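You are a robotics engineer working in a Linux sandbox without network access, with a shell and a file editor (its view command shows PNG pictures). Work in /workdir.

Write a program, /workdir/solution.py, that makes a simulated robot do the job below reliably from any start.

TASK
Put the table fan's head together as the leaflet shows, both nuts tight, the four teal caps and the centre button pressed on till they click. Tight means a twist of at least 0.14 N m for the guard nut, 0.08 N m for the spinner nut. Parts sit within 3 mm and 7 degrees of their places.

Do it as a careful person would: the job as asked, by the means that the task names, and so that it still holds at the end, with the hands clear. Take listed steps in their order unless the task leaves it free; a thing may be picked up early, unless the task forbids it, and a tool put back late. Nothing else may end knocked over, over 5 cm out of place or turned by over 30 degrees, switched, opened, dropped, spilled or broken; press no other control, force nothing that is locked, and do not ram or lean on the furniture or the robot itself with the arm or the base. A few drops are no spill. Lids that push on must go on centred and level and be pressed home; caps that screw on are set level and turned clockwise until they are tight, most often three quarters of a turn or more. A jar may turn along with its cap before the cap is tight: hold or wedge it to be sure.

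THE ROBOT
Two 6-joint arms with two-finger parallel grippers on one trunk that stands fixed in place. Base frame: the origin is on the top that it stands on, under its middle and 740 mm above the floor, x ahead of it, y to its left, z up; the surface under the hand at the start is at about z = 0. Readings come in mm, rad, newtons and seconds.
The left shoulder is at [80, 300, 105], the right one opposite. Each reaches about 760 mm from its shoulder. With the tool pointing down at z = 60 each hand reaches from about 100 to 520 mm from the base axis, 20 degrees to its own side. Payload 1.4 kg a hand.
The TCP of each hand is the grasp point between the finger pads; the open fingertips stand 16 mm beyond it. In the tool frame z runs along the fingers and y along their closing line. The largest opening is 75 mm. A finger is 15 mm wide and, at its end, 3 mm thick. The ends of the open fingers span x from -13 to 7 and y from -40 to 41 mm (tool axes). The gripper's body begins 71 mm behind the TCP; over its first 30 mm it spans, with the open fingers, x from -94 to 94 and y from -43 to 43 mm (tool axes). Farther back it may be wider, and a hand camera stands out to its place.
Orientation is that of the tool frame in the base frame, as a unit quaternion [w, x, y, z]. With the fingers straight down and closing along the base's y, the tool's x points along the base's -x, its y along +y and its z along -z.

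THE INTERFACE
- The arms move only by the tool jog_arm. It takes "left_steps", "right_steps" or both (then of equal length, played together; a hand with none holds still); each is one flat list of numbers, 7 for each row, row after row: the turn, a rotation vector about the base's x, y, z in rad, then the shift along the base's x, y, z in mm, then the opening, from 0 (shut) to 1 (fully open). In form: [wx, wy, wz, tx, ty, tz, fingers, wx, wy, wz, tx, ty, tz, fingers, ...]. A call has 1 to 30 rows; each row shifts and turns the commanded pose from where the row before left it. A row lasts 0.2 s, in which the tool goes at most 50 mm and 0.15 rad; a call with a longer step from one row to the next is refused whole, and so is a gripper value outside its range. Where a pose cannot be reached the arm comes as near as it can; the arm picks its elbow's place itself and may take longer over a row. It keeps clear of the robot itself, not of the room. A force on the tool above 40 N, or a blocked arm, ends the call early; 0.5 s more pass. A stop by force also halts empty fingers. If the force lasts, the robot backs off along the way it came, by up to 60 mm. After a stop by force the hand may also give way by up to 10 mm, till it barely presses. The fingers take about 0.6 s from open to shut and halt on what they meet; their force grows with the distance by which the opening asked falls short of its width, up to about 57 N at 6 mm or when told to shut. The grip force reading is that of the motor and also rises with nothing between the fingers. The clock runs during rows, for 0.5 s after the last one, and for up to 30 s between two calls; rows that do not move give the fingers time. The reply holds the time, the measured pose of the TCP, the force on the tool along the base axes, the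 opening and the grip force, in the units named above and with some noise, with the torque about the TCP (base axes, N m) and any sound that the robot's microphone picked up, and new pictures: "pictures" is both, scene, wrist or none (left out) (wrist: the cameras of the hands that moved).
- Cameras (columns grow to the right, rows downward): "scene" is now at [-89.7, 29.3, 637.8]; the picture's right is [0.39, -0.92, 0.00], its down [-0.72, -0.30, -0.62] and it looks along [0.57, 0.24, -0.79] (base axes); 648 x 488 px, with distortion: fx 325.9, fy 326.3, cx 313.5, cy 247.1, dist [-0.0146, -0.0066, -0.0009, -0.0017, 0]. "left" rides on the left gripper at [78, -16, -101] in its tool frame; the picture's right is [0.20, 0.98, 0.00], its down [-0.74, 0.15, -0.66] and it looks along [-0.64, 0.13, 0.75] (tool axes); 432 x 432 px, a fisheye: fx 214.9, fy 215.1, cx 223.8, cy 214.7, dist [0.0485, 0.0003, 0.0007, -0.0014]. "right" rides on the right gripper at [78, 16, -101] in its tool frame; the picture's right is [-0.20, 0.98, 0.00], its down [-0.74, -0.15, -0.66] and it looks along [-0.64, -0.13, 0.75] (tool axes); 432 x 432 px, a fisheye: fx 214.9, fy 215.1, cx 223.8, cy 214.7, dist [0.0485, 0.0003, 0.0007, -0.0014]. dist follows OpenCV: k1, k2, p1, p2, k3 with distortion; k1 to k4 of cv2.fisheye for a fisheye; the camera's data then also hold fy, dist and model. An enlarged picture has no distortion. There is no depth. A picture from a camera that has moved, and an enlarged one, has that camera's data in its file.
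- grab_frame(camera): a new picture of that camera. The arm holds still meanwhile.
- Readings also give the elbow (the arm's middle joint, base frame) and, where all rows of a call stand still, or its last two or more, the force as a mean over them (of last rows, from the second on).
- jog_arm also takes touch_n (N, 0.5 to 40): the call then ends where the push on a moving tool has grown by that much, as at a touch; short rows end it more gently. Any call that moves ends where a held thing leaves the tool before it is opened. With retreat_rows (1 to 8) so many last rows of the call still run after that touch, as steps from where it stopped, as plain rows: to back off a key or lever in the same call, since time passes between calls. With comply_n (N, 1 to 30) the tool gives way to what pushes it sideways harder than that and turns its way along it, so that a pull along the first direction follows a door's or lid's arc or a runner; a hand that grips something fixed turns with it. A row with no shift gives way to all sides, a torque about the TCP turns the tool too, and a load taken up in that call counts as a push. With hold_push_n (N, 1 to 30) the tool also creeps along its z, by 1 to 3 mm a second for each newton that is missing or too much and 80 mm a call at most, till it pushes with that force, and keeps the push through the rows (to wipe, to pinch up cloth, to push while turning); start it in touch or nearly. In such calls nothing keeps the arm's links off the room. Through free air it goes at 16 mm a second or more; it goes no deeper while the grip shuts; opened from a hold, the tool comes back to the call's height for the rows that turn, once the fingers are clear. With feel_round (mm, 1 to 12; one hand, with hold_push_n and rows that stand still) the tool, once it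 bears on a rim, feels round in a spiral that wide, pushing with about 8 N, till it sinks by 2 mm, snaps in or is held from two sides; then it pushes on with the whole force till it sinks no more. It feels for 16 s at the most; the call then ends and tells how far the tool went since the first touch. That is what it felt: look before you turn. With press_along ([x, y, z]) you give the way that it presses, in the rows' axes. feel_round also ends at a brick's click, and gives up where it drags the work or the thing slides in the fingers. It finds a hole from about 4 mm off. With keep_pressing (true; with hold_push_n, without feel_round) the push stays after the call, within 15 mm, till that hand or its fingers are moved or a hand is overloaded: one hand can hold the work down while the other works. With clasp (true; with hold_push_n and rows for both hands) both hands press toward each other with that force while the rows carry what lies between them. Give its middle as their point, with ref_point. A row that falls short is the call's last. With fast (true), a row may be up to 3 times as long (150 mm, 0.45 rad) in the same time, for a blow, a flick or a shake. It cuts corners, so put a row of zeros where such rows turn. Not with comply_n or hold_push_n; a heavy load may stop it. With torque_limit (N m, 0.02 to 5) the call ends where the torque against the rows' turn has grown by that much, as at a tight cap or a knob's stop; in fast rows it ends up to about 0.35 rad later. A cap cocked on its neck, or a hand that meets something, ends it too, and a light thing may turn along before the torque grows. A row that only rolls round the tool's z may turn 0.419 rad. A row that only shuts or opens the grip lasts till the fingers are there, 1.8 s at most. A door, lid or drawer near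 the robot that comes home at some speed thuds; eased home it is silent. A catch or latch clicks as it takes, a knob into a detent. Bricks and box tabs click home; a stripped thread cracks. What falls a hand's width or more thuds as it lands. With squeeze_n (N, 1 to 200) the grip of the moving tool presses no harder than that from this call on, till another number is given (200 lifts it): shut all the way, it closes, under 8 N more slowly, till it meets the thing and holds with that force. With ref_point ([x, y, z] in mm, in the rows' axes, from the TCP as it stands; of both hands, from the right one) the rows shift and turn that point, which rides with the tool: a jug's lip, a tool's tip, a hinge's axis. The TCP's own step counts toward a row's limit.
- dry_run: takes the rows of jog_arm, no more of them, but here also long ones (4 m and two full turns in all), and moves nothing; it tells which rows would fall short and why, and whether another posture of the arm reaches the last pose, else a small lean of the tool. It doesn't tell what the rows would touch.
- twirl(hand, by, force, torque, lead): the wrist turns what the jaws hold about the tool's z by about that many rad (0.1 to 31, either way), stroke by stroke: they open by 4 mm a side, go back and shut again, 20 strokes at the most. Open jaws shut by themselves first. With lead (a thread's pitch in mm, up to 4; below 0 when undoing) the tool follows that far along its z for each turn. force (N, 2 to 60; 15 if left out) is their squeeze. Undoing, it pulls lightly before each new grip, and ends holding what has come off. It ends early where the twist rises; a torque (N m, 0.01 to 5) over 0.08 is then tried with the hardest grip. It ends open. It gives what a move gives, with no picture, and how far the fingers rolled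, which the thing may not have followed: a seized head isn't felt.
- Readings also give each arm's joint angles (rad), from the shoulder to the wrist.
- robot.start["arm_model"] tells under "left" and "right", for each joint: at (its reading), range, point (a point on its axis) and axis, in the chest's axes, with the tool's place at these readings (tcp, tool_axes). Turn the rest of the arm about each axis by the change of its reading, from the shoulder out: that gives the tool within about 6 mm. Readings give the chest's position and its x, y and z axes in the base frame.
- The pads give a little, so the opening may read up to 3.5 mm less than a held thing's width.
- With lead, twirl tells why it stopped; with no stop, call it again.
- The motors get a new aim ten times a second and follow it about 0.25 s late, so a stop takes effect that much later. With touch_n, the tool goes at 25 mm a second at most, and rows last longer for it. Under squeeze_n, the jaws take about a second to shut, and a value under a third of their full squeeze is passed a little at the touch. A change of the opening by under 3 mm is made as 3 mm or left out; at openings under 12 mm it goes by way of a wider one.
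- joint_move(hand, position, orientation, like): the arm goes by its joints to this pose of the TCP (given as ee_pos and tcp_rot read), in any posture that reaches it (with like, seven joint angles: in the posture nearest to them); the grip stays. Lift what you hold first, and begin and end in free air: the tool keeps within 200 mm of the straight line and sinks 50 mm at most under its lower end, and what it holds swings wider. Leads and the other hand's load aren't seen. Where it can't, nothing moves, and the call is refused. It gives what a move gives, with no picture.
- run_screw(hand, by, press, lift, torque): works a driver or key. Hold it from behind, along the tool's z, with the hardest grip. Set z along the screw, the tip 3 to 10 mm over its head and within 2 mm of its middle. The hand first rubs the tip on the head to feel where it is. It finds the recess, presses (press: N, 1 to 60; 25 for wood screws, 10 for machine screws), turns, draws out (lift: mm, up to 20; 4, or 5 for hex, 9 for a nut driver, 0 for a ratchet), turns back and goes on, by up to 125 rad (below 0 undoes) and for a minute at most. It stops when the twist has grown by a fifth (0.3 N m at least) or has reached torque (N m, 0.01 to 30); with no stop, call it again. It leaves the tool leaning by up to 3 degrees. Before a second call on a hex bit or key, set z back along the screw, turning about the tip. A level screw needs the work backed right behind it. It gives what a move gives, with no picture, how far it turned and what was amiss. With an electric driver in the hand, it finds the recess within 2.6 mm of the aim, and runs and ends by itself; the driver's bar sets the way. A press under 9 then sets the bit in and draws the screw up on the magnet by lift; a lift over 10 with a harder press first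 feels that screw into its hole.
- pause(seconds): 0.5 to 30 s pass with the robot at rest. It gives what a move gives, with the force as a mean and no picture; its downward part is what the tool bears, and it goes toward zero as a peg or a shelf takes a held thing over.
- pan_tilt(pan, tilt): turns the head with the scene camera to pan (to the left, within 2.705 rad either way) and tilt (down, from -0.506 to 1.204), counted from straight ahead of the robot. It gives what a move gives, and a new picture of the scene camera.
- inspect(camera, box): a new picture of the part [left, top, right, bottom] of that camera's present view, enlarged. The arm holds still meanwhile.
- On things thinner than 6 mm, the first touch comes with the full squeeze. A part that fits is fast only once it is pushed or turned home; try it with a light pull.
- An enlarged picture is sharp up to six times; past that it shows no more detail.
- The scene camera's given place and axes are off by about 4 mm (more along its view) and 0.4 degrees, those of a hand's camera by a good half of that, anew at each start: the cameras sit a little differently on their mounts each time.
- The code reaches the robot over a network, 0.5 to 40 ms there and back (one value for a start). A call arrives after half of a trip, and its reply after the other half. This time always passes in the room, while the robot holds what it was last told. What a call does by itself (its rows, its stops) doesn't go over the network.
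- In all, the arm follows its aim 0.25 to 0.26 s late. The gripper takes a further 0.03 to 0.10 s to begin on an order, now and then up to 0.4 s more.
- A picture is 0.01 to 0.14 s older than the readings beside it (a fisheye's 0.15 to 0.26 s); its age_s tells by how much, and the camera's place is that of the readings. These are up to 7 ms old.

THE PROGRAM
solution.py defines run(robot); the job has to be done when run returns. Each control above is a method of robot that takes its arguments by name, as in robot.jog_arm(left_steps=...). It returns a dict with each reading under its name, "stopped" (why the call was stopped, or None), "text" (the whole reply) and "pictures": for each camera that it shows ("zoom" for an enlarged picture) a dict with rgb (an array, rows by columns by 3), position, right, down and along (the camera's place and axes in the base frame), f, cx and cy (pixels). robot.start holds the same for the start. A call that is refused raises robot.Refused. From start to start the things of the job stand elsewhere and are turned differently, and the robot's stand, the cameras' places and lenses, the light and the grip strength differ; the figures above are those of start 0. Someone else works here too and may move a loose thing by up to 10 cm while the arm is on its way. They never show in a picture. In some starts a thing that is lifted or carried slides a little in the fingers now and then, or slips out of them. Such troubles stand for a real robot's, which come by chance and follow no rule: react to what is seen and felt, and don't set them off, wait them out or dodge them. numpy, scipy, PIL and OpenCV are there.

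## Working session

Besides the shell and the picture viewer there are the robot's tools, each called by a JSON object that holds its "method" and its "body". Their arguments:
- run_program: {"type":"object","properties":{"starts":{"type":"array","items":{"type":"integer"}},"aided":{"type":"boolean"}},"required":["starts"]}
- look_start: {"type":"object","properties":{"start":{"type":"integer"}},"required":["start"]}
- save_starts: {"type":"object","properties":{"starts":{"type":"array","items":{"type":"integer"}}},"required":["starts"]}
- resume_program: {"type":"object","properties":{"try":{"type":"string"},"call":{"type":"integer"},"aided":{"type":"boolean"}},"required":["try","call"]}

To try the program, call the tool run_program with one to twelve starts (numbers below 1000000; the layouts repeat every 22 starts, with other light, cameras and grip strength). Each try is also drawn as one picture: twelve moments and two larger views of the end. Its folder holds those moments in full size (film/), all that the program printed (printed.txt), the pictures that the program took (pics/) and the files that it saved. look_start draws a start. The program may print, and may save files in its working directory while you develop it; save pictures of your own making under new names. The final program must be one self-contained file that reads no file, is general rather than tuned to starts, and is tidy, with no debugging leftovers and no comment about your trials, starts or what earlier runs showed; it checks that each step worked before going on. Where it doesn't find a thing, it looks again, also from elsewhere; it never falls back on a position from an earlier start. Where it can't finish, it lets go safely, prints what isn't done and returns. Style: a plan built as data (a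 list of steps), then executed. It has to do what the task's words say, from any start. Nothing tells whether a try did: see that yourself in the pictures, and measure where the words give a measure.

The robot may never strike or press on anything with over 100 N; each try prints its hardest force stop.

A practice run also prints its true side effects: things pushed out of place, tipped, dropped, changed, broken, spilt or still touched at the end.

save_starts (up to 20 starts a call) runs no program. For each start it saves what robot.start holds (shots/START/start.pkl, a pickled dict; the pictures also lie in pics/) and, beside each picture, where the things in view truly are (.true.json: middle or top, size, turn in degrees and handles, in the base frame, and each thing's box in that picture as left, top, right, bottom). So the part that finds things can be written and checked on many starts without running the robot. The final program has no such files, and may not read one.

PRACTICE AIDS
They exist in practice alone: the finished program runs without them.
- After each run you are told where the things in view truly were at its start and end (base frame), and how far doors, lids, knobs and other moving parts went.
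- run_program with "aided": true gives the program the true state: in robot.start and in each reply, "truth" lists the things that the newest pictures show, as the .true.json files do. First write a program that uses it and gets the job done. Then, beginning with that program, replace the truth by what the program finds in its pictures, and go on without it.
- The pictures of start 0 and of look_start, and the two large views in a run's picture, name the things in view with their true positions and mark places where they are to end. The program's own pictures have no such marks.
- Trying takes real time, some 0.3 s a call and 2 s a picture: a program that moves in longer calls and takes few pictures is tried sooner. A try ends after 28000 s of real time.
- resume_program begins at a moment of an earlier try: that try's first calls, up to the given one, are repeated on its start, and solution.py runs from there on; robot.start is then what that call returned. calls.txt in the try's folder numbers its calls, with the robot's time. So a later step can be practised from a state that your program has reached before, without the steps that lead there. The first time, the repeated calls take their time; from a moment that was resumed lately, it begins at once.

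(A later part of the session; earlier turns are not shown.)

```bash
cd /workdir; cat runs/077_start234/log.txt | cut -c1-200 | head -90
```

```text
[0] aside button [173.09 97.00 10.83] [153.00 284.00 11.00]
[0] way merit 8.3 [-135.87 -34.00] elbow 2.01 [179.93 103.64 26.26]
[0] detour [-4.35, -4.32, -3.76, -2.97]
[0]    >> ['heard: thud']
[1]  lying button 0.94 279 [174.38 95.19 12.35] [1.30 -1.81 1.52 0.02 -0.02 0.21]
[2]  lying button 0.94 375 [174.32 94.58 12.40] [-0.07 -0.62 0.05 0.05 0.01 -0.05]
[2]  down t1058 tip [181.28 101.08 27.73] az-135.8 lean-34.0 w48.0 g0.0 F [-0.80 -1.40 0.20] M [0.02 -0.04 -0.03]
[2]  shut t1059 tip [181.09 101.45 27.92] az-135.8 lean-34.0 w32.5 g32.2 F [0.25 0.02 0.05] M [0.00 -0.03 0.00]
[3]  held 0.97 [-0.30 0.31 0.64 1.40 1.09 -0.06] 32.5
[3] bring [-2.20 -33.78] [0.11 0.20 2.28 1.33 1.52 0.11]
[4]  held 0.97 [0.02 0.05 0.03 0.23 -0.03 0.04] 32.5
[4]  put t1070 tip [142.09 283.35 26.38] az-2.5 lean-34.1 w32.5 g31.5 F [-0.10 -0.70 3.80] M [0.02 -0.01 0.00]
[4]  open t1071 tip [141.76 283.63 24.99] az-2.2 lean-34.2 w47.7 g0.1 F [-0.11 0.10 0.60] M [0.00 0.05 0.02]
[5]  lying button 0.93 348 [151.20 283.79 12.13] [-0.53 0.60 0.61 0.12 -0.02 0.11]
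[5] !! laid [151.20 283.79 12.13]
[5] aside button [151.20 283.79 12.13] [330.00 286.00 11.00]
[5] way merit 6.9 [-10.02 -34.00] elbow 2.28 [141.81 285.45 27.56]
[6]  lying button 0.96 276 [150.71 283.28 11.57] [-0.49 -0.51 -0.56 0.03 0.05 -0.21]
[7]  lying button 0.94 375 [151.26 283.52 11.51] [0.56 0.25 -0.06 0.04 0.11 0.20]
[7]  down t1083 tip [141.79 285.71 27.53] az-10.2 lean-34.3 w47.7 g0.0 F [0.80 -0.50 0.60] M [0.01 0.03 0.04]
[7]  shut t1084 tip [141.88 286.04 27.44] az-10.3 lean-34.3 w32.5 g32.1 F [-0.08 -0.16 0.18] M [0.00 0.00 0.02]
[8]  held 0.94 [0.47 1.41 1.22 3.67 -0.57 0.34] 32.5
[8] bring [72.05 -34.26] [-0.37 0.45 1.89 1.23 1.04 0.81]
[9]  held 0.98 [-0.08 0.03 -0.08 0.18 0.47 -0.06] 32.5
[9]  put t1094 tip [327.35 276.79 26.61] az72.1 lean-34.2 w32.5 g31.9 F [-0.30 0.20 2.10] M [0.03 0.00 -0.03]
[9]  open t1095 tip [327.34 277.04 25.74] az72.3 lean-34.3 w48.4 g0.1 F [-0.41 -0.22 0.69] M [-0.02 0.03 0.00]
[10]  lying button 0.97 321 [330.54 285.51 12.24] [-0.13 -0.65 0.39 -0.04 -0.03 -0.03]
[10] !! back [330.54 285.51 12.24]
[10] aside button [330.54 285.51 12.24] [150.00 250.00 11.00]
[10] way merit 11.7 [-3.05 0.00] elbow 1.90 [330.54 285.51 21.24]
[11]  lying button 0.94 326 [330.05 284.73 11.59] [-0.49 -0.78 -0.65 0.06 -0.01 -0.13]
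[12]  lying button 0.97 442 [329.85 284.83 11.96] [-0.20 0.10 0.37 -0.01 0.06 -0.02]
[12]  down t1107 tip [329.87 284.92 20.62] az-3.2 lean0.2 w48.4 g0.0 F [-0.50 0.30 0.20] M [0.03 0.02 -0.01]
[12]  shut t1108 tip [329.69 284.78 19.92] az-3.1 lean0.3 w32.5 g31.1 F [0.25 0.04 0.22] M [0.00 0.00 0.01]
[13]  held 0.92 [0.53 -0.48 -0.25 -2.38 -0.06 -0.27] 32.5
[13] bring [15.99 0.12] [0.30 -0.43 2.52 1.15 1.57 0.61]
[14]  held 0.92 [0.10 0.02 -0.20 -0.01 -0.05 -0.05] 32.5
[14]  put t1119 tip [149.93 249.84 18.07] az16.0 lean0.2 w32.5 g32.0 F [0.90 0.20 1.60] M [0.01 -0.01 -0.01]
[14]  open t1120 tip [149.77 250.00 18.13] az16.2 lean0.1 w48.4 g0.2 F [-0.51 0.17 0.08] M [-0.02 0.00 -0.02]
[15]  lying button 0.96 367 [150.42 250.20 10.37] [-0.29 0.20 0.73 0.02 -0.08 0.15]
[15] !! laid [150.42 250.20 10.37]
[15] == press the centre button on call 732 t1121 wall85 cpu12
[15] aside button [150.42 250.20 10.37] [300.00 160.00 11.00]
[15] way merit 12.1 [16.21 0.00] elbow 2.53 [150.42 250.20 19.37]
[16]  lying button 0.95 317 [150.43 250.18 10.38] [0.01 -0.03 0.02 -0.00 -0.06 -0.00]
[17]  lying button 0.93 433 [150.36 250.36 10.22] [-0.08 0.19 -0.16 -0.02 -0.08 0.12]
[17]  down t1156 tip [151.58 250.32 26.28] az16.3 lean0.0 w48.4 g0.2 F [-0.10 -0.50 0.60] M [0.01 0.02 -0.01]
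[17]  shut t1158 tip [151.91 249.79 26.99] az16.3 lean0.4 w0.0 g0.0 F [0.40 0.07 -0.04] M [-0.01 0.00 -0.01]
[17] way merit 11.4 [-28.73 -34.00] elbow 2.24 [142.00 254.95 25.66]
[18]  lying button 0.95 280 [150.11 249.50 11.85] [-0.25 -0.87 1.62 0.05 0.07 -0.13]
[19]  lying button 0.90 375 [150.73 249.55 11.89] [0.62 0.05 0.05 0.01 0.13 0.22]
[19]  down t1169 tip [142.11 254.01 27.55] az-28.8 lean-34.0 w48.0 g0.0 F [1.30 0.50 -0.20] M [0.01 0.02 -0.02]
[19]  shut t1170 tip [142.00 253.88 27.52] az-28.6 lean-33.9 w32.5 g31.3 F [-0.01 -0.05 0.17] M [0.00 0.02 0.00]
[20]  held 0.91 [0.20 -0.84 -0.14 -1.40 1.04 -0.27] 32.5
[20] bring [-105.24 -33.69] [0.91 0.47 1.84 1.26 2.00 -0.80]
[20]    >> ['stopped in row 11 (left hand): the held thing left the tool; the commanded pose is now the measured one']
[20] !! press the centre button on: the arm was stopped: stopped in row 11 (left hand): the held thing left the tool
[20] == press the centre button on call 770 t1175 wall123 cpu18
[21] spot button 0.98 [264.00 200.00 11.00]
[22]  fallen button ['0:0.94', '22:0.66', '29:0.54', '57:0.39', '95:0.17', '95:0.19', '86:0.16', '89:0.14', '125:0.30', '147:0.47', '180:0.62'] 264 [266.12 201.14 11.16]
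[23] way merit 35.6 [-10.60 33.00] elbow 2.59 [266.12 201.14 20.16]
[24]  fallen button ['0:0.98', '17:0.34', '47:0.16', '71:0.21', '90:0.17', '87:0.18', '91:0.23', '96:0.35', '108:0.41', '133:0.18', '179:0.62'] 243 [268.07 199.24 10.46]
[26]  fallen button ['0:0.94', '17:0.23', '46:0.21', '66:0.21', '84:0.13', '89:0.10', '95:0.19', '96:0.22', '114:0.26', '133:0.22', '178:0.53'] 273 [268.85 199.80 10.69]
[27]  down t1196 tip [268.45 200.27 18.80] az-10.7 lean32.8 w48.0 g0.0 F [0.10 0.00 -0.90] M [0.04 0.00 0.01]
[27]  shut t1197 tip [268.36 199.80 18.61] az-10.8 lean33.0 w32.5 g30.7 F [-0.19 0.09 0.08] M [0.01 0.00 0.03]
[28]  held 0.96 [0.15 0.06 0.16 0.02 -0.29 -0.23] 32.5
[28] bring [-22.71 32.68] [0.39 0.57 0.98 1.08 1.53 0.03]
[29]  held 0.93 [-0.12 0.06 0.09 0.02 -0.02 -0.07] 32.5
[30]  host 0.70 [0.78 0.54 0.06 -0.13 0.12 0.94]
[30]  miss [-1.27 -1.38 5.70 0.22 -0.13 -0.00]
[31]  held 0.92 [0.06 -0.14 -0.09 0.01 0.02 -0.06] 32.5
[32]  host 0.70 [0.61 0.31 0.13 -0.05 0.17 0.43]
[32]  miss [-0.08 0.66 1.97 0.10 0.22 -0.00]
[33]  held 0.95 [-0.15 0.10 0.11 -0.02 0.02 0.01] 32.5
[34]  host 0.65 [0.70 -0.02 0.23 -0.12 0.08 0.10]
[34]  over [0.64 -0.20 1.70] yaw -18.2 t1220 tip [522.65 106.79 153.19] az-22.9 lean32.7 w32.5 g30.0 F [0.60 -0.50 -0.30] M [0.04 -0.01 -0.03]
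[34]  push 7.0 t1224 tip [522.46 107.68 151.18] az-22.9 lean32.5 w32.5 g30.3 F [-0.85 0.00 6.73] M [-0.01 -0.03 0.02]
[34]    >> ['heard: snap']
[34]  push 9.0 t1226 tip [522.05 107.80 149.86] az-22.9 lean32.5 w32.5 g30.8 F [-0.75 -0.37 8.86] M [0.03 -0.02 0.01]
[34]  open t1230 tip [522.32 107.42 152.60] az-23.0 lean32.4 w47.7 g0.0 F [-0.88 0.54 -0.58] M [0.01 0.01 0.05]
[34] !! []
[34] == withdraw call 814 t1231 wall186 cpu27
```

```bash
cd /workdir; cat runs/074_start234/log.txt | cut -c1-200 | head -60; grep -n "call 6[4-9]\|left the tool" runs/072_start234/log.txt | cut -c1-200; ls runs/072_start234/ck | sort -n | tr '\n' ' '; sed -n '655,668p' runs/072_start234/calls.txt; head -3 runs/074_start234/calls.txt;  sed -n '655,668p' runs/074_start234/calls.txt
```

```text
[1] spot cap 0.74 [394.00 240.00 11.00]
[2]  fallen cap ['12:0.26', '27:0.35', '38:0.39', '60:0.60', '81:0.38', '94:0.72', '88:0.33', '88:0.96', '111:0.51', '132:0.30', '172:0.18'] 96 [398.29 247.92 18.52]
[3] == press cap 2 on call 671 t1034 wall11 cpu2
[3] way merit 12.3 [48.47 48.00] elbow 2.17 [392.22 241.07 12.61]
[4]  fallen cap ['2:0.27', '25:0.28', '52:0.32', '67:0.34', '96:0.27', '92:0.57', '84:0.38', '88:0.96', '106:0.33', '130:0.23', '177:0.28', '88:0.95'] 207 [400.56 247.20 18.49]
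[6]  fallen cap ['6:0.26', '22:0.22', '50:0.24', '65:0.38', '88:0.26', '92:0.55', '79:0.28', '88:0.92', '109:0.25', '131:0.25', '179:0.19', '88:0.91'] 241 [400.96 248.38 18.47]
[7]  down t1048 tip [394.57 241.30 11.59] az48.2 lean47.8 w26.0 g0.1 F [0.70 -1.10 0.80] M [0.02 0.00 -0.02]
[7]  shut t1049 tip [394.75 241.31 11.60] az48.2 lean47.8 w13.9 g25.5 F [0.23 -0.33 0.22] M [0.00 0.01 -0.02]
[8]  held 0.86 [0.63 0.45 0.57 0.10 -0.33 -1.11] 13.9
[8] tumble [390.00 234.00 11.00] [63.71 -34.00] 6.613933243547118
[8] !! press cap 2 on: injected
[8] == press cap 2 on call 686 t1057 wall34 cpu6
[8]  put t1068 tip [393.77 241.51 11.72] az49.5 lean47.6 w13.9 g25.4 F [0.20 0.30 2.40] M [-0.04 -0.01 -0.01]
[8]  open t1069 tip [393.83 241.94 11.83] az49.6 lean47.6 w21.1 g0.0 F [0.34 -0.34 1.06] M [0.05 -0.05 0.01]
[9]  fallen cap ['3:0.21', '24:0.24', '53:0.24', '69:0.34', '91:0.24', '92:0.55', '88:0.22', '88:0.95', '109:0.24', '133:0.28', '178:0.23', '88:0.95'] 240 [399.32 250.02 19.16]
[10] way merit 12.3 [48.85 48.00] elbow 2.17 [393.30 243.12 13.25]
[11]  fallen cap ['2:0.26', '23:0.26', '50:0.29', '68:0.39', '97:0.25', '92:0.59', '81:0.44', '88:0.95', '103:0.41', '132:0.25', '175:0.28', '88:0.96'] 208 [399.24 250.05 18.65]
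[13]  fallen cap ['5:0.24', '27:0.23', '53:0.29', '66:0.28', '89:0.26', '92:0.55', '79:0.31', '88:0.94', '107:0.33', '130:0.27', '176:0.19', '88:0.95'] 240 [400.48 250.04 18.70]
[14]  down t1082 tip [394.36 243.07 12.12] az48.9 lean48.0 w26.0 g0.1 F [-0.80 -0.40 1.50] M [0.04 0.02 -0.03]
[14]  shut t1083 tip [394.24 243.09 11.42] az48.9 lean48.0 w13.9 g25.6 F [0.11 -0.11 0.25] M [-0.02 0.02 -0.01]
[15]  held 0.81 [-0.57 -0.39 1.56 2.29 -1.97 0.32] 13.9
[15] tumble [390.00 234.00 11.00] [63.71 -34.00] 9.152771157441556
[15]  put t1094 tip [386.91 226.28 20.22] az63.9 lean-33.9 w13.9 g25.5 F [0.80 0.00 1.40] M [0.01 0.07 0.00]
[15]  open t1095 tip [387.43 225.75 19.95] az63.9 lean-33.8 w20.8 g0.0 F [0.26 0.03 1.11] M [-0.02 0.00 0.02]
[16]  fallen cap ['0:0.90', '4:0.92', '45:0.29', '63:0.24', '92:0.25', '93:0.28', '88:0.28', '95:0.30', '116:0.22', '140:0.24', '180:0.52'] 210 [391.58 234.53 13.91]
[17] way merit 21.3 [-11.15 37.00] elbow 2.34 [391.58 234.53 23.31]
[18]  fallen cap ['0:0.96', '10:0.55', '18:0.44', '74:0.45', '89:0.34', '90:0.30', '90:0.43', '89:0.35', '111:0.51', '113:0.49', '179:0.69'] 169 [390.57 233.55 11.48]
[20]  fallen cap ['0:0.96', '24:0.38', '59:0.38', '60:0.39', '90:0.34', '89:0.21', '90:0.35', '89:0.34', '124:0.51', '124:0.51', '178:0.62'] 193 [391.35 233.34 10.92]
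[21]  down t1111 tip [391.11 233.26 19.55] az-11.4 lean37.1 w25.7 g0.1 F [0.00 -0.20 -0.10] M [0.00 0.01 0.00]
[21]  shut t1112 tip [391.37 233.34 19.53] az-10.9 lean37.0 w13.9 g25.4 F [-0.27 -0.08 0.38] M [0.04 0.01 -0.01]
[22]  held 0.91 [-0.11 -0.04 0.42 -0.54 0.02 0.34] 13.9
[22] bring [-28.66 36.87] [0.20 0.67 0.99 0.92 1.36 -0.22]
[23]  held 0.86 [0.18 -0.02 -0.08 0.12 -0.01 -0.86] 13.9
[24]  host 0.64 [1.02 -0.42 0.30 -0.09 0.07 0.99]
[24]  miss [0.14 -0.45 9.50 0.53 -0.22 -0.00]
[25]  held 0.85 [0.03 -0.01 -0.01 0.00 -0.02 -0.23] 13.9
[26]  host 0.61 [1.42 0.30 0.28 -0.09 0.07 0.64]
[26]  miss [-0.56 -0.73 3.25 -0.12 -0.08 0.00]
[27]  held 0.87 [-0.00 -0.00 0.00 -0.00 0.01 -0.28] 13.9
[28]  host 0.60 [1.23 0.40 0.29 0.22 -0.12 0.14]
[28]  miss [0.28 0.44 1.19 -0.29 0.20 0.00]
[29]  held 0.87 [-0.14 0.03 0.05 -0.01 0.06 -0.18] 13.9
[30]  host 0.56 [0.57 -0.91 -0.24 0.20 0.21 -0.11]
[30]  over [-0.82 0.74 2.37] yaw -19.5 t1149 tip [583.82 172.74 120.37] az-28.4 lean35.8 w13.9 g26.1 F [0.25 -0.36 0.09] M [-0.04 -0.08 0.03]
[30]  push 7.0 t1154 tip [583.69 174.33 118.06] az-28.4 lean35.3 w13.9 g25.9 F [0.21 -0.10 7.24] M [-0.02 -0.07 -0.01]
[30]  push 9.0 t1156 tip [584.20 174.78 117.07] az-28.2 lean35.2 w13.9 g26.1 F [0.10 0.01 8.98] M [-0.02 -0.06 0.05]
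[30]  push 11.0 t1158 tip [584.10 175.80 116.43] az-28.1 lean35.3 w13.9 g26.4 F [-0.86 0.67 10.60] M [-0.05 -0.06 -0.02]
[30]    >> ['heard: snap']
[30]  push 13.0 t1160 tip [583.76 175.90 114.32] az-28.0 lean35.2 w13.9 g25.7 F [-0.38 0.66 12.61] M [-0.07 -0.06 0.05]
[30]  open t1164 tip [586.25 173.95 121.75] az-28.4 lean35.6 w20.8 g1.1 F [-1.43 0.08 -0.37] M [0.01 0.00 -0.01]
[30] !! []
[30] == withdraw call 760 t1166 wall197 cpu28
360:[194] == press cap 2 on call 646 t1004 wall1614 cpu105
368:[197]    >> ['heard: thud', 'stopped in row 8 (left hand): the held thing left the tool; the commanded pose is now the measured one']
369:[197] !! press cap 2 on: the arm was stopped: stopped in row 8 (left hand): the held thing left the tool
370:[197] == press cap 2 on call 660 t1024 wall1643 cpu112
388:[205] == press cap 2 on call 689 t1063 wall1725 cpu117
393:[205] == press cap 2 on call 692 t1066 wall1738 cpu118
397:[205] == press cap 2 on call 694 t1069 wall1753 cpu119
401:[205] == press cap 2 on call 696 t1072 wall1770 cpu120
405:[205] == take the hand clear call 698 t1075 wall1786 cpu122
407:[205] == take the hand clear call 698 t1075 wall1788 cpu123
2.pkl 7.pkl 50.pkl 79.pkl 148.pkl 236.pkl 285.pkl 358.pkl 407.pkl 461.pkl 498.pkl 574.pkl 609.pkl 646.pkl 660.pkl 689.pkl 692.pkl 694.pkl 696.pkl 698.pkl 700.pkl 702.pkl 704.pkl 706.pkl 655 1020.3 s jog_arm
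656 1021.8 s jog_arm
657 1021.9 s inspect
658 1022.1 s dry_run
659 1022.5 s dry_run
660 1024.4 s jog_arm
661 1025.4 s pause
662 1026.4 s jog_arm
663 1027.3 s jog_arm
664 1028.7 s jog_arm
665 1028.8 s dry_run
666 1030.3 s jog_arm
667 1031.3 s pause
668 1031.4 s grab_frame
1 1.1 s pause
2 1.1 s grab_frame
3 1.2 s dry_run
655 1020.3 s jog_arm
656 1021.8 s jog_arm
657 1021.9 s inspect
658 1022.1 s dry_run
659 1022.5 s dry_run
660 1024.0 s jog_arm
661 1025.0 s pause
662 1026.1 s pause
663 1027.8 s jog_arm
664 1028.8 s jog_arm
665 1030.3 s jog_arm
666 1030.4 s dry_run
667 1031.8 s jog_arm
668 1032.8 s pause
```

```bash
cd /workdir/dev && python clean.py && cp clean_out.py ../solution.py && mkdir -p old078 && cp [a-n]_*.py x_debug.py clean_out.py old078/ && diff old075/clean_out.py clean_out.py
```

```text
once: ['__len__']
attrs never read set()
2275 lines; longest [124, 124, 125, 125, 125, 125, 125, 125] over 140: 0 over 120: 44
892c892
< TIP, PAD = np.array([7.5, 0.0, 16.0]), np.array([1.5, 0.0, 13.5])
---
> TIP, HEEL, PAD = np.array([(7.5, 0.0, 16.0), (-4.0, 0.0, 16.0), (1.5, 0.0, 13.5)])
1165c1165
<         """Joint readings with the fingertips at least that high, leaning more or drawn back where need be."""
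---
>         """Joint readings with the fingertips at least that high; where need be, leaning more and nearer mid reach."""
1169,1170c1169,1171
<         for more, back in ((0, 0), (5, 0), (10, 0), (15, 10), (10, 30), (20, 30), (10, 60), (25, 60), (15, 100)):
<             point = np.r_[tip[:2], height] - back * heading(self.arm.bearing(tip))
---
>         inward = heading(self.arm.bearing(tip)) * (-1 if math.dist(tip[:2], self.arm.pivots[0, :2]) > 160 else 1)
>         for more, back in ((0, 0), (5, 0), (10, 0), (15, 10), (10, 30), (20, 30), (10, 60), (25, 60), (15, 100), (40, 100)):
>             point = np.r_[tip[:2], height] + back * inward
1491a1493
> ALL_LEANS = np.r_[-34 * DEG, -22 * DEG, LEANS]
1573c1575
<         merit += 0.4 * (clearance(there, SHOULDER, 30) - 30)
---
>         merit += 0.7 * (clearance(there, SHOULDER, 30) - 30)
1596c1598
<     def grips(self, part, rings, leans=LEANS):
---
>     def grips(self, part, rings, leans=ALL_LEANS):
1605c1607,1608
<             for tool in (gripping(point, azimuth, lean) for azimuth in azimuths for lean in leans):
---
>             for azimuth, lean in itertools.product(azimuths, leans):
>                 tool = gripping(point, azimuth, lean, TIP if lean >= 0 else HEEL)
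1616c1619
<         for merit, tool in self.grips(part, rings_of(self.others(part))):
---
>         for merit, tool in self.grips(part, rings_of(self.others(part)), LEANS if seat.host.kind else ALL_LEANS):
1888c1891
<                 tool = self.first_allowed(self.grips(guard, rings_of(self.others(guard))))
---
>                 tool = self.first_allowed(self.grips(guard, rings_of(self.others(guard)), LEANS))
```

{"method": "run_program", "body": {"starts": [261,262,263,264,265,266,267,268,269,270,271,272]}}

```text
start 261: the program ran to its end; ended at 1345 s after 916 calls; force stops 0; side effects: none; picture: runs/078_start261/film.png
truly, at the start (base frame, mm): rear guard middle [775.0, 83.0, 35.0], turned 180.0 degrees; shaft spacer middle [535.0, 260.0, 24.0], turned -180.0 degrees; fan propeller middle [651.0, 251.0, 21.0], turned -86.0 degrees; front guard middle [260.0, 83.0, 32.0], turned 180.0 degrees; guard nut middle [460.0, 219.0, 17.0], turned 80.0 degrees; spinner nut middle [633.0, 106.0, 20.0], turned -104.0 degrees; guard cap middle [373.0, 148.0, 18.0], turned -161.0 degrees; guard cap middle [408.0, 136.0, 18.0], turned 118.0 degrees; guard cap middle [374.0, 111.0, 18.0], turned -93.0 degrees; guard cap middle [400.0, 184.0, 18.0], turned -99.0 degrees; centre button middle [239.0, 305.0, 18.0], turned 162.0 degrees; fan head leaflet middle [472.0, -177.0, 133.0], turned 176.0 degrees; fan job board middle [510.0, 145.0, 21.0], turned -180.0 degrees; fan housing middle [510.0, 100.0, 69.0], turned -180.0 degrees
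truly, at the end (base frame, mm): rear guard middle [510.0, 100.0, 97.0], turned -178.0 degrees; fan propeller middle [506.0, 98.0, 108.0], turned -105.0 degrees; front guard middle [511.0, 100.0, 128.0], turned -178.0 degrees; guard nut middle [510.0, 100.0, 82.0], turned 56.0 degrees; spinner nut middle [510.0, 100.0, 127.0], turned -29.0 degrees; guard cap middle [577.0, 38.0, 117.0], turned -117.0 degrees; guard cap middle [573.0, 166.0, 117.0], turned 125.0 degrees; guard cap middle [444.0, 162.0, 117.0], turned -118.0 degrees; guard cap middle [448.0, 33.0, 117.0], turned -155.0 degrees; centre button middle [511.0, 100.0, 150.0], turned -169.0 degrees; fan head leaflet middle [472.0, -177.0, 133.0], turned 176.0 degrees; fan job board middle [510.0, 145.0, 21.0], turned 180.0 degrees; fan housing middle [510.0, 100.0, 69.0], turned 180.0 degrees
The fan's head is put together.

start 262: the program ran to its end; ended at 1291 s after 871 calls; force stops 0; side effects: none; picture: runs/078_start262/film.png
truly, at the start (base frame, mm): rear guard middle [774.0, 79.0, 49.0], turned -168.0 degrees; shaft spacer middle [535.0, 261.0, 24.0], turned -180.0 degrees; fan propeller middle [711.0, 265.0, 21.0], turned 89.0 degrees; front guard middle [260.0, 83.0, 32.0], turned -180.0 degrees; guard nut middle [474.0, 187.0, 17.0], turned 97.0 degrees; spinner nut middle [387.0, 204.0, 20.0], turned 100.0 degrees; guard cap middle [382.0, 100.0, 18.0], turned -29.0 degrees; guard cap middle [346.0, 220.0, 18.0], turned -22.0 degrees; guard cap middle [420.0, 159.0, 18.0], turned -22.0 degrees; guard cap middle [412.0, 245.0, 18.0], turned 118.0 degrees; centre button middle [248.0, 299.0, 18.0], turned -80.0 degrees; fan job board middle [511.0, 147.0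, 21.0], turned -180.0 degrees; fan housing middle [511.0, 102.0, 69.0], turned 180.0 degrees
truly, at the end (base frame, mm): rear guard middle [511.0, 102.0, 97.0], turned -178.0 degrees; fan propeller middle [515.0, 100.0, 108.0], turned 28.0 degrees; front guard middle [511.0, 102.0, 128.0], turned -178.0 degrees; guard nut middle [511.0, 102.0, 82.0], turned 44.0 degrees; spinner nut middle [511.0, 102.0, 127.0], turned 139.0 degrees; guard cap middle [577.0, 39.0, 117.0], turned 22.0 degrees; guard cap middle [573.0, 168.0, 117.0], turned -26.0 degrees; guard cap middle [444.0, 164.0, 117.0], turned -43.0 degrees; guard cap middle [448.0, 36.0, 117.0], turned 49.0 degrees; centre button middle [511.0, 102.0, 150.0], turned -134.0 degrees; fan job board middle [511.0, 147.0, 21.0], turned -180.0 degrees; fan housing middle [511.0, 102.0, 69.0], turned 180.0 degrees
The fan's head is put together.

start 263: the program ran to its end; ended at 1382 s after 898 calls; force stops 0; side effects: none; picture: runs/078_start263/film.png
truly, at the start (base frame, mm): rear guard middle [775.0, 83.0, 35.0], turned -180.0 degrees; shaft spacer middle [535.0, 260.0, 24.0], turned -180.0 degrees; fan propeller middle [642.0, 231.0, 21.0], turned -180.0 degrees; front guard middle [182.0, 79.0, 32.0], turned 103.0 degrees; guard nut middle [490.0, 205.0, 17.0], turned -180.0 degrees; spinner nut middle [351.0, 115.0, 20.0], turned -28.0 degrees; guard cap middle [382.0, 201.0, 18.0], turned -167.0 degrees; guard cap middle [399.0, 98.0, 18.0], turned -81.0 degrees; guard cap middle [452.0, 267.0, 18.0], turned -141.0 degrees; guard cap middle [498.0, 268.0, 18.0], turned 116.0 degrees; centre button middle [279.0, 265.0, 18.0], turned -8.0 degrees; fan head leaflet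 middle [465.0, -168.0, 133.0], turned -176.0 degrees; fan job board middle [510.0, 145.0, 21.0], turned -180.0 degrees; fan housing middle [510.0, 100.0, 69.0], turned -180.0 degrees
truly, at the end (base frame, mm): rear guard middle [510.0, 100.0, 97.0], turned -178.0 degrees; fan propeller middle [508.0, 105.0, 108.0], turned 165.0 degrees; front guard middle [510.0, 99.0, 128.0], turned -178.0 degrees; guard nut middle [510.0, 100.0, 82.0], turned 96.0 degrees; spinner nut middle [510.0, 100.0, 127.0], turned 26.0 degrees; guard cap middle [572.0, 166.0, 117.0], turned -168.0 degrees; guard cap middle [444.0, 162.0, 117.0], turned -111.0 degrees; guard cap middle [448.0, 33.0, 117.0], turned 143.0 degrees; guard cap middle [577.0, 38.0, 117.0], turned 131.0 degrees; centre button middle [510.0, 99.0, 150.0], turned -53.0 degrees; fan head leaflet middle [465.0, -168.0, 133.0], turned -176.0 degrees; fan job board middle [510.0, 145.0, 21.0], turned 180.0 degrees; fan housing middle [510.0, 100.0, 69.0], turned -180.0 degrees
The fan's head is put together.

start 264: the program ran to its end; ended at 1270 s after 829 calls; force stops 0; side effects: none; picture: runs/078_start264/film.png
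truly, at the start (base frame, mm): rear guard middle [775.0, 83.0, 35.0], turned -180.0 degrees; shaft spacer middle [535.0, 260.0, 24.0], turned -180.0 degrees; fan propeller middle [642.0, 231.0, 21.0], turned 180.0 degrees; front guard middle [221.0, 73.0, 32.0], turned 77.0 degrees; guard nut middle [490.0, 205.0, 17.0], turned 180.0 degrees; spinner nut middle [357.0, 158.0, 20.0], turned -179.0 degrees; guard cap middle [386.0, 199.0, 18.0], turned -38.0 degrees; guard cap middle [357.0, 261.0, 18.0], turned -67.0 degrees; guard cap middle [420.0, 123.0, 18.0], turned 45.0 degrees; guard cap middle [345.0, 224.0, 18.0], turned 142.0 degrees; centre button middle [228.0, 245.0, 18.0], turned 93.0 degrees; fan head leaflet middle [500.0, -171.0, 133.0], turned 177.0 degrees; fan job board middle [510.0, 145.0, 21.0], turned 180.0 degrees; fan housing middle [510.0, 100.0, 69.0], turned 180.0 degrees; stabiliser chassis middle [510.0, -75.0, -148.0], turned -180.0 degrees; stabiliser job board middle [510.0, -63.0, -173.0], turned 180.0 degrees
truly, at the end (base frame, mm): rear guard middle [510.0, 100.0, 97.0], turned -178.0 degrees; fan propeller middle [508.0, 104.0, 108.0], turned 166.0 degrees; front guard middle [510.0, 100.0, 128.0], turned 92.0 degrees; guard nut middle [510.0, 100.0, 82.0], turned 91.0 degrees; spinner nut middle [510.0, 100.0, 127.0], turned -130.0 degrees; guard cap middle [572.0, 167.0, 117.0], turned -35.0 degrees; guard cap middle [449.0, 33.0, 117.0], turned -138.0 degrees; guard cap middle [577.0, 38.0, 117.0], turned 86.0 degrees; guard cap middle [443.0, 161.0, 117.0], turned 113.0 degrees; centre button middle [510.0, 100.0, 150.0], turned 133.0 degrees; fan head leaflet middle [500.0, -171.0, 133.0], turned 177.0 degrees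; fan job board middle [510.0, 145.0, 21.0], turned 180.0 degrees; fan housing middle [510.0, 100.0, 69.0], turned -179.0 degrees; stabiliser chassis middle [510.0, -75.0, -148.0], turned -180.0 degrees; stabiliser job board middle [510.0, -63.0, -173.0], turned 180.0 degrees
The fan's head is put together.

start 265: the program ran to its end; ended at 1333 s after 899 calls; force stops 0; side effects: none; picture: runs/078_start265/film.png
truly, at the start (base frame, mm): rear guard middle [775.0, 83.0, 35.0], turned 180.0 degrees; shaft spacer middle [535.0, 260.0, 24.0], turned -180.0 degrees; fan propeller middle [642.0, 231.0, 21.0], turned 180.0 degrees; front guard middle [169.0, 112.0, 32.0], turned -5.0 degrees; guard nut middle [522.0, 202.0, 17.0], turned 27.0 degrees; spinner nut middle [305.0, 200.0, 20.0], turned -125.0 degrees; guard cap middle [470.0, 265.0, 18.0], turned 180.0 degrees; guard cap middle [414.0, 138.0, 18.0], turned 44.0 degrees; guard cap middle [371.0, 122.0, 18.0], turned -102.0 degrees; guard cap middle [303.0, 265.0, 18.0], turned 44.0 degrees; centre button middle [227.0, 258.0, 18.0], turned -55.0 degrees; fan head leaflet middle [467.0, -166.0, 133.0], turned 178.0 degrees; fan job board middle [510.0, 145.0, 21.0], turned 180.0 degrees; fan housing middle [510.0, 100.0, 69.0], turned 180.0 degrees
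truly, at the end (base frame, mm): rear guard middle [510.0, 100.0, 97.0], turned -178.0 degrees; fan propeller middle [508.0, 105.0, 108.0], turned 165.0 degrees; front guard middle [511.0, 100.0, 128.0], turned 2.0 degrees; guard nut middle [510.0, 100.0, 82.0], turned -60.0 degrees; spinner nut middle [510.0, 100.0, 127.0], turned -82.0 degrees; guard cap middle [448.0, 34.0, 117.0], turned 104.0 degrees; guard cap middle [573.0, 166.0, 117.0], turned 51.0 degrees; guard cap middle [576.0, 37.0, 117.0], turned -63.0 degrees; guard cap middle [444.0, 162.0, 117.0], turned 11.0 degrees; centre button middle [511.0, 100.0, 150.0], turned -109.0 degrees; fan head leaflet middle [467.0, -166.0, 133.0], turned 178.0 degrees; fan job board middle [510.0, 145.0, 21.0], turned 180.0 degrees; fan housing middle [510.0, 100.0, 69.0], turned -180.0 degrees
The fan's head is put together.

start 266: the program ran to its end; ended at 1311 s after 869 calls; force stops 0; side effects: none; picture: runs/078_start266/film.png
truly, at the start (base frame, mm): rear guard middle [775.0, 83.0, 35.0], turned 180.0 degrees; shaft spacer middle [535.0, 260.0, 24.0], turned -180.0 degrees; fan propeller middle [641.0, 278.0, 21.0], turned 159.0 degrees; front guard middle [260.0, 83.0, 32.0], turned 180.0 degrees; guard nut middle [476.0, 197.0, 17.0], turned 100.0 degrees; spinner nut middle [403.0, 124.0, 20.0], turned 87.0 degrees; guard cap middle [323.0, 265.0, 18.0], turned -54.0 degrees; guard cap middle [473.0, 275.0, 18.0], turned 95.0 degrees; guard cap middle [356.0, 242.0, 18.0], turned 107.0 degrees; guard cap middle [316.0, 203.0, 18.0], turned -9.0 degrees; centre button middle [234.0, 271.0, 18.0], turned 124.0 degrees; fan head leaflet middle [439.0, -161.0, 133.0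], turned -174.0 degrees; fan job board middle [510.0, 145.0, 21.0], turned 180.0 degrees; fan housing middle [510.0, 100.0, 69.0], turned 180.0 degrees
truly, at the end (base frame, mm): rear guard middle [510.0, 100.0, 97.0], turned -178.0 degrees; fan propeller middle [507.0, 104.0, 108.0], turned 179.0 degrees; front guard middle [509.0, 100.0, 128.0], turned -178.0 degrees; guard nut middle [510.0, 100.0, 82.0], turned 8.0 degrees; spinner nut middle [510.0, 100.0, 127.0], turned 133.0 degrees; guard cap middle [443.0, 162.0, 117.0], turned -87.0 degrees; guard cap middle [448.0, 33.0, 117.0], turned 94.0 degrees; guard cap middle [572.0, 167.0, 117.0], turned 88.0 degrees; guard cap middle [576.0, 38.0, 117.0], turned 19.0 degrees; centre button middle [509.0, 100.0, 150.0], turned 79.0 degrees; fan head leaflet middle [439.0, -161.0, 133.0], turned -174.0 degrees; fan job board middle [510.0, 145.0, 21.0], turned 180.0 degrees; fan housing middle [510.0, 100.0, 69.0], turned -180.0 degrees
The fan's head is put together.

start 267: the program ran to its end; ended at 1210 s after 804 calls; force stops 0; side effects: none; picture: runs/078_start267/film.png
truly, at the start (base frame, mm): rear guard middle [775.0, 83.0, 35.0], turned -180.0 degrees; shaft spacer middle [535.0, 260.0, 24.0], turned -180.0 degrees; fan propeller middle [705.0, 248.0, 21.0], turned 97.0 degrees; front guard middle [260.0, 83.0, 32.0], turned 180.0 degrees; guard nut middle [490.0, 205.0, 17.0], turned 180.0 degrees; spinner nut middle [380.0, 224.0, 20.0], turned -39.0 degrees; guard cap middle [410.0, 266.0, 18.0], turned 156.0 degrees; guard cap middle [499.0, 266.0, 18.0], turned -74.0 degrees; guard cap middle [422.0, 215.0, 18.0], turned 1.0 degrees; guard cap middle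 [448.0, 269.0, 18.0], turned -170.0 degrees; centre button middle [281.0, 213.0, 18.0], turned -64.0 degrees; fan head leaflet middle [446.0, -151.0, 133.0], turned 177.0 degrees; fan job board middle [510.0, 145.0, 21.0], turned -180.0 degrees; fan housing middle [510.0, 100.0, 69.0], turned -180.0 degrees
truly, at the end (base frame, mm): rear guard middle [510.0, 100.0, 97.0], turned -177.0 degrees; fan propeller middle [515.0, 102.0, 108.0], turned 81.0 degrees; front guard middle [510.0, 100.0, 128.0], turned -177.0 degrees; guard nut middle [510.0, 100.0, 82.0], turned 93.0 degrees; spinner nut middle [510.0, 100.0, 127.0], turned -2.0 degrees; guard cap middle [577.0, 38.0, 117.0], turned 174.0 degrees; guard cap middle [449.0, 32.0, 117.0], turned -144.0 degrees; guard cap middle [443.0, 161.0, 117.0], turned -11.0 degrees; guard cap middle [572.0, 167.0, 117.0], turned 175.0 degrees; centre button middle [510.0, 100.0, 150.0], turned -66.0 degrees; fan head leaflet middle [446.0, -151.0, 133.0], turned 177.0 degrees; fan job board middle [510.0, 145.0, 21.0], turned 180.0 degrees; fan housing middle [510.0, 100.0, 69.0], turned -179.0 degrees
The fan's head is put together.

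start 268: the program ran to its end; ended at 2610 s after 1702 calls; force stops 0; side effects: none; picture: runs/078_start268/film.png
truly, at the start (base frame, mm): rear guard middle [775.0, 83.0, 35.0], turned 180.0 degrees; shaft spacer middle [535.0, 260.0, 24.0], turned -180.0 degrees; fan propeller middle [701.0, 275.0, 21.0], turned 123.0 degrees; front guard middle [192.0, 43.0, 32.0], turned 2.0 degrees; guard nut middle [490.0, 205.0, 17.0], turned -180.0 degrees; spinner nut middle [369.0, 193.0, 20.0], turned -85.0 degrees; guard cap middle [382.0, 152.0, 18.0], turned -175.0 degrees; guard cap middle [294.0, 192.0, 18.0], turned 151.0 degrees; guard cap middle [362.0, 100.0, 18.0], turned -174.0 degrees; guard cap middle [415.0, 249.0, 18.0], turned 83.0 degrees; centre button middle [243.0, 199.0, 18.0], turned -177.0 degrees; fan head leaflet middle [548.0, -165.0, 133.0], turned 173.0 degrees; fan job board middle [510.0, 145.0, 21.0], turned 180.0 degrees; fan housing middle [510.0, 100.0, 69.0], turned -180.0 degrees
truly, at the end (base frame, mm): rear guard middle [482.0, 110.0, 97.0], turned -180.0 degrees; fan propeller middle [486.0, 114.0, 108.0], turned 100.0 degrees; front guard middle [482.0, 110.0, 128.0], turned 0.0 degrees; guard nut middle [482.0, 110.0, 82.0], turned 98.0 degrees; spinner nut middle [482.0, 110.0, 127.0], turned -45.0 degrees; guard cap middle [540.0, 190.0, 18.0], turned -65.0 degrees; guard cap middle [269.0, 207.0, 18.0], turned 149.0 degrees; guard cap middle [287.0, 124.0, 18.0], turned -97.0 degrees; guard cap middle [547.0, 46.0, 117.0], turned 92.0 degrees; centre button middle [218.0, 215.0, 18.0], turned -179.0 degrees; fan head leaflet middle [548.0, -165.0, 133.0], turned 173.0 degrees; fan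 job board middle [484.0, 155.0, 21.0], turned 179.0 degrees; fan housing middle [482.0, 110.0, 69.0], turned 179.0 degrees
press cap 2 on: the cap is not between the fingers
press cap 2 on: the cap is not between the fingers
press cap 2 on: the cap is not between the fingers
press cap 2 on: the cap is not between the fingers
press cap 2 on: the cap is not between the fingers
press cap 2 on: no way to take the cap
Not done: press cap 2 on; press cap 3 on; press cap 4 on; press the centre button on

start 269: the program ran to its end; ended at 1219 s after 806 calls; force stops 0; side effects: none; picture: runs/078_start269/film.png
truly, at the start (base frame, mm): rear guard middle [712.0, 89.0, 35.0], turned 179.0 degrees; shaft spacer middle [535.0, 260.0, 24.0], turned -180.0 degrees; fan propeller middle [695.0, 271.0, 21.0], turned -173.0 degrees; front guard middle [260.0, 83.0, 32.0], turned 180.0 degrees; guard nut middle [480.0, 187.0, 17.0], turned 0.0 degrees; spinner nut middle [298.0, 217.0, 20.0], turned -146.0 degrees; guard cap middle [372.0, 121.0, 18.0], turned -14.0 degrees; guard cap middle [346.0, 200.0, 18.0], turned -147.0 degrees; guard cap middle [340.0, 252.0, 18.0], turned -87.0 degrees; guard cap middle [410.0, 120.0, 18.0], turned -166.0 degrees; centre button middle [184.0, 255.0, 18.0], turned -156.0 degrees; fan job board middle [510.0, 145.0, 21.0], turned -180.0 degrees; fan head leaflet middle [556.0, -154.0, 133.0], turned 178.0 degrees; fan housing middle [510.0, 100.0, 69.0], turned -180.0 degrees
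truly, at the end (base frame, mm): rear guard middle [510.0, 100.0, 97.0], turned -179.0 degrees; fan propeller middle [515.0, 101.0, 108.0], turned 63.0 degrees; front guard middle [510.0, 99.0, 128.0], turned -179.0 degrees; guard nut middle [510.0, 100.0, 82.0], turned -35.0 degrees; spinner nut middle [510.0, 100.0, 127.0], turned -119.0 degrees; guard cap middle [445.0, 163.0, 117.0], turned -25.0 degrees; guard cap middle [573.0, 165.0, 117.0], turned -152.0 degrees; guard cap middle [447.0, 34.0, 117.0], turned -163.0 degrees; guard cap middle [576.0, 36.0, 117.0], turned -128.0 degrees; centre button middle [510.0, 99.0, 150.0], turned -83.0 degrees; fan head leaflet middle [556.0, -154.0, 133.0], turned 178.0 degrees; fan job board middle [510.0, 145.0, 21.0], turned 180.0 degrees; fan housing middle [510.0, 100.0, 69.0], turned 180.0 degrees
The fan's head is put together.

start 270: the program ran to its end; ended at 1244 s after 839 calls; force stops 0; side effects: none; picture: runs/078_start270/film.png
truly, at the start (base frame, mm): rear guard middle [775.0, 83.0, 35.0], turned 180.0 degrees; shaft spacer middle [535.0, 260.0, 24.0], turned -180.0 degrees; fan propeller middle [749.0, 266.0, 21.0], turned 60.0 degrees; front guard middle [169.0, 121.0, 32.0], turned 90.0 degrees; guard nut middle [514.0, 201.0, 17.0], turned 144.0 degrees; spinner nut middle [365.0, 194.0, 20.0], turned 163.0 degrees; guard cap middle [308.0, 152.0, 18.0], turned 106.0 degrees; guard cap middle [357.0, 124.0, 18.0], turned 21.0 degrees; guard cap middle [297.0, 255.0, 18.0], turned -133.0 degrees; guard cap middle [340.0, 265.0, 18.0], turned 111.0 degrees; centre button middle [230.0, 237.0, 18.0], turned 171.0 degrees; fan head leaflet middle [464.0, -172.0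, 133.0], turned -177.0 degrees; fan job board middle [510.0, 145.0, 21.0], turned -180.0 degrees; fan housing middle [510.0, 100.0, 69.0], turned -180.0 degrees
truly, at the end (base frame, mm): rear guard middle [510.0, 100.0, 97.0], turned -179.0 degrees; fan propeller middle [513.0, 104.0, 108.0], turned 108.0 degrees; front guard middle [510.0, 100.0, 128.0], turned 91.0 degrees; guard nut middle [510.0, 100.0, 82.0], turned 57.0 degrees; spinner nut middle [510.0, 100.0, 127.0], turned -156.0 degrees; guard cap middle [573.0, 166.0, 117.0], turned 110.0 degrees; guard cap middle [444.0, 163.0, 117.0], turned 8.0 degrees; guard cap middle [447.0, 34.0, 117.0], turned 159.0 degrees; guard cap middle [576.0, 37.0, 117.0], turned 124.0 degrees; centre button middle [510.0, 100.0, 150.0], turned 137.0 degrees; fan head leaflet middle [464.0, -172.0, 133.0], turned -177.0 degrees; fan job board middle [510.0, 145.0, 21.0], turned 180.0 degrees; fan housing middle [510.0, 100.0, 69.0], turned 180.0 degrees
The fan's head is put together.

start 271: the program ran to its end; ended at 2232 s after 1278 calls; force stops 0; side effects: none; picture: runs/078_start271/film.png
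truly, at the start (base frame, mm): rear guard middle [719.0, 65.0, 35.0], turned 177.0 degrees; shaft spacer middle [535.0, 260.0, 24.0], turned -180.0 degrees; fan propeller middle [706.0, 267.0, 21.0], turned 98.0 degrees; front guard middle [240.0, 100.0, 32.0], turned 96.0 degrees; guard nut middle [527.0, 200.0, 17.0], turned -105.0 degrees; spinner nut middle [439.0, 224.0, 20.0], turned 45.0 degrees; guard cap middle [384.0, 165.0, 18.0], turned 158.0 degrees; guard cap middle [337.0, 262.0, 18.0], turned 127.0 degrees; guard cap middle [369.0, 102.0, 18.0], turned 175.0 degrees; guard cap middle [423.0, 128.0, 18.0], turned -38.0 degrees; centre button middle [238.0, 290.0, 18.0], turned -128.0 degrees; fan head leaflet middle [410.0, -165.0, 133.0], turned 176.0 degrees; fan job board middle [510.0, 145.0, 21.0], turned -180.0 degrees; fan housing middle [510.0, 100.0, 69.0], turned -180.0 degrees
truly, at the end (base frame, mm): rear guard middle [510.0, 100.0, 97.0], turned -179.0 degrees; shaft spacer middle [510.0, 100.0, 93.0], turned 161.0 degrees; fan propeller middle [515.0, 102.0, 108.0], turned 77.0 degrees; front guard middle [510.0, 100.0, 128.0], turned 91.0 degrees; guard nut middle [510.0, 100.0, 82.0], turned 162.0 degrees; spinner nut middle [510.0, 100.0, 127.0], turned 144.0 degrees; guard cap middle [574.0, 165.0, 117.0], turned 158.0 degrees; guard cap middle [446.0, 35.0, 117.0], turned 57.0 degrees; guard cap middle [445.0, 163.0, 117.0], turned 151.0 degrees; guard cap middle [575.0, 36.0, 117.0], turned -2.0 degrees; centre button middle [510.0, 100.0, 150.0], turned -104.0 degrees; fan head leaflet middle [410.0, -165.0, 133.0], turned 176.0 degrees; fan job board middle [510.0, 145.0, 21.0], turned 180.0 degrees; fan housing middle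 [510.0, 100.0, 69.0], turned 179.0 degrees
start the spinner nut: no way to take the spinner nut
start the spinner nut: no way to take the spinner nut
The fan's head is put together.

start 272: the program ran to its end; ended at 1333 s after 889 calls; force stops 0; side effects: none; picture: runs/078_start272/film.png
truly, at the start (base frame, mm): rear guard middle [677.0, 70.0, 35.0], turned 79.0 degrees; shaft spacer middle [535.0, 260.0, 24.0], turned -180.0 degrees; fan propeller middle [638.0, 264.0, 21.0], turned -109.0 degrees; front guard middle [260.0, 83.0, 32.0], turned -180.0 degrees; guard nut middle [490.0, 205.0, 17.0], turned -180.0 degrees; spinner nut middle [440.0, 175.0, 20.0], turned 179.0 degrees; guard cap middle [294.0, 262.0, 18.0], turned 111.0 degrees; guard cap middle [405.0, 250.0, 18.0], turned 29.0 degrees; guard cap middle [341.0, 211.0, 18.0], turned 100.0 degrees; guard cap middle [377.0, 200.0, 18.0], turned 31.0 degrees; centre button middle [228.0, 256.0, 18.0], turned -70.0 degrees; fan head leaflet middle [480.0, -165.0, 133.0], turned 180.0 degrees; fan job board middle [510.0, 145.0, 21.0], turned -180.0 degrees; fan housing middle [510.0, 100.0, 69.0], turned -180.0 degrees
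truly, at the end (base frame, mm): rear guard middle [510.0, 100.0, 97.0], turned 90.0 degrees; fan propeller middle [505.0, 98.0, 108.0], turned -107.0 degrees; front guard middle [510.0, 100.0, 128.0], turned -180.0 degrees; guard nut middle [510.0, 100.0, 82.0], turned 87.0 degrees; spinner nut middle [510.0, 100.0, 127.0], turned -142.0 degrees; guard cap middle [446.0, 164.0, 117.0], turned 78.0 degrees; guard cap middle [574.0, 36.0, 117.0], turned 57.0 degrees; guard cap middle [446.0, 36.0, 117.0], turned 83.0 degrees; guard cap middle [574.0, 164.0, 117.0], turned 16.0 degrees; centre button middle [510.0, 100.0, 150.0], turned -108.0 degrees; fan head leaflet middle [480.0, -165.0, 133.0], turned 180.0 degrees; fan job board middle [510.0, 145.0, 21.0], turned 180.0 degrees; fan housing middle [510.0, 100.0, 69.0], turned 180.0 degrees
The fan's head is put together.
```

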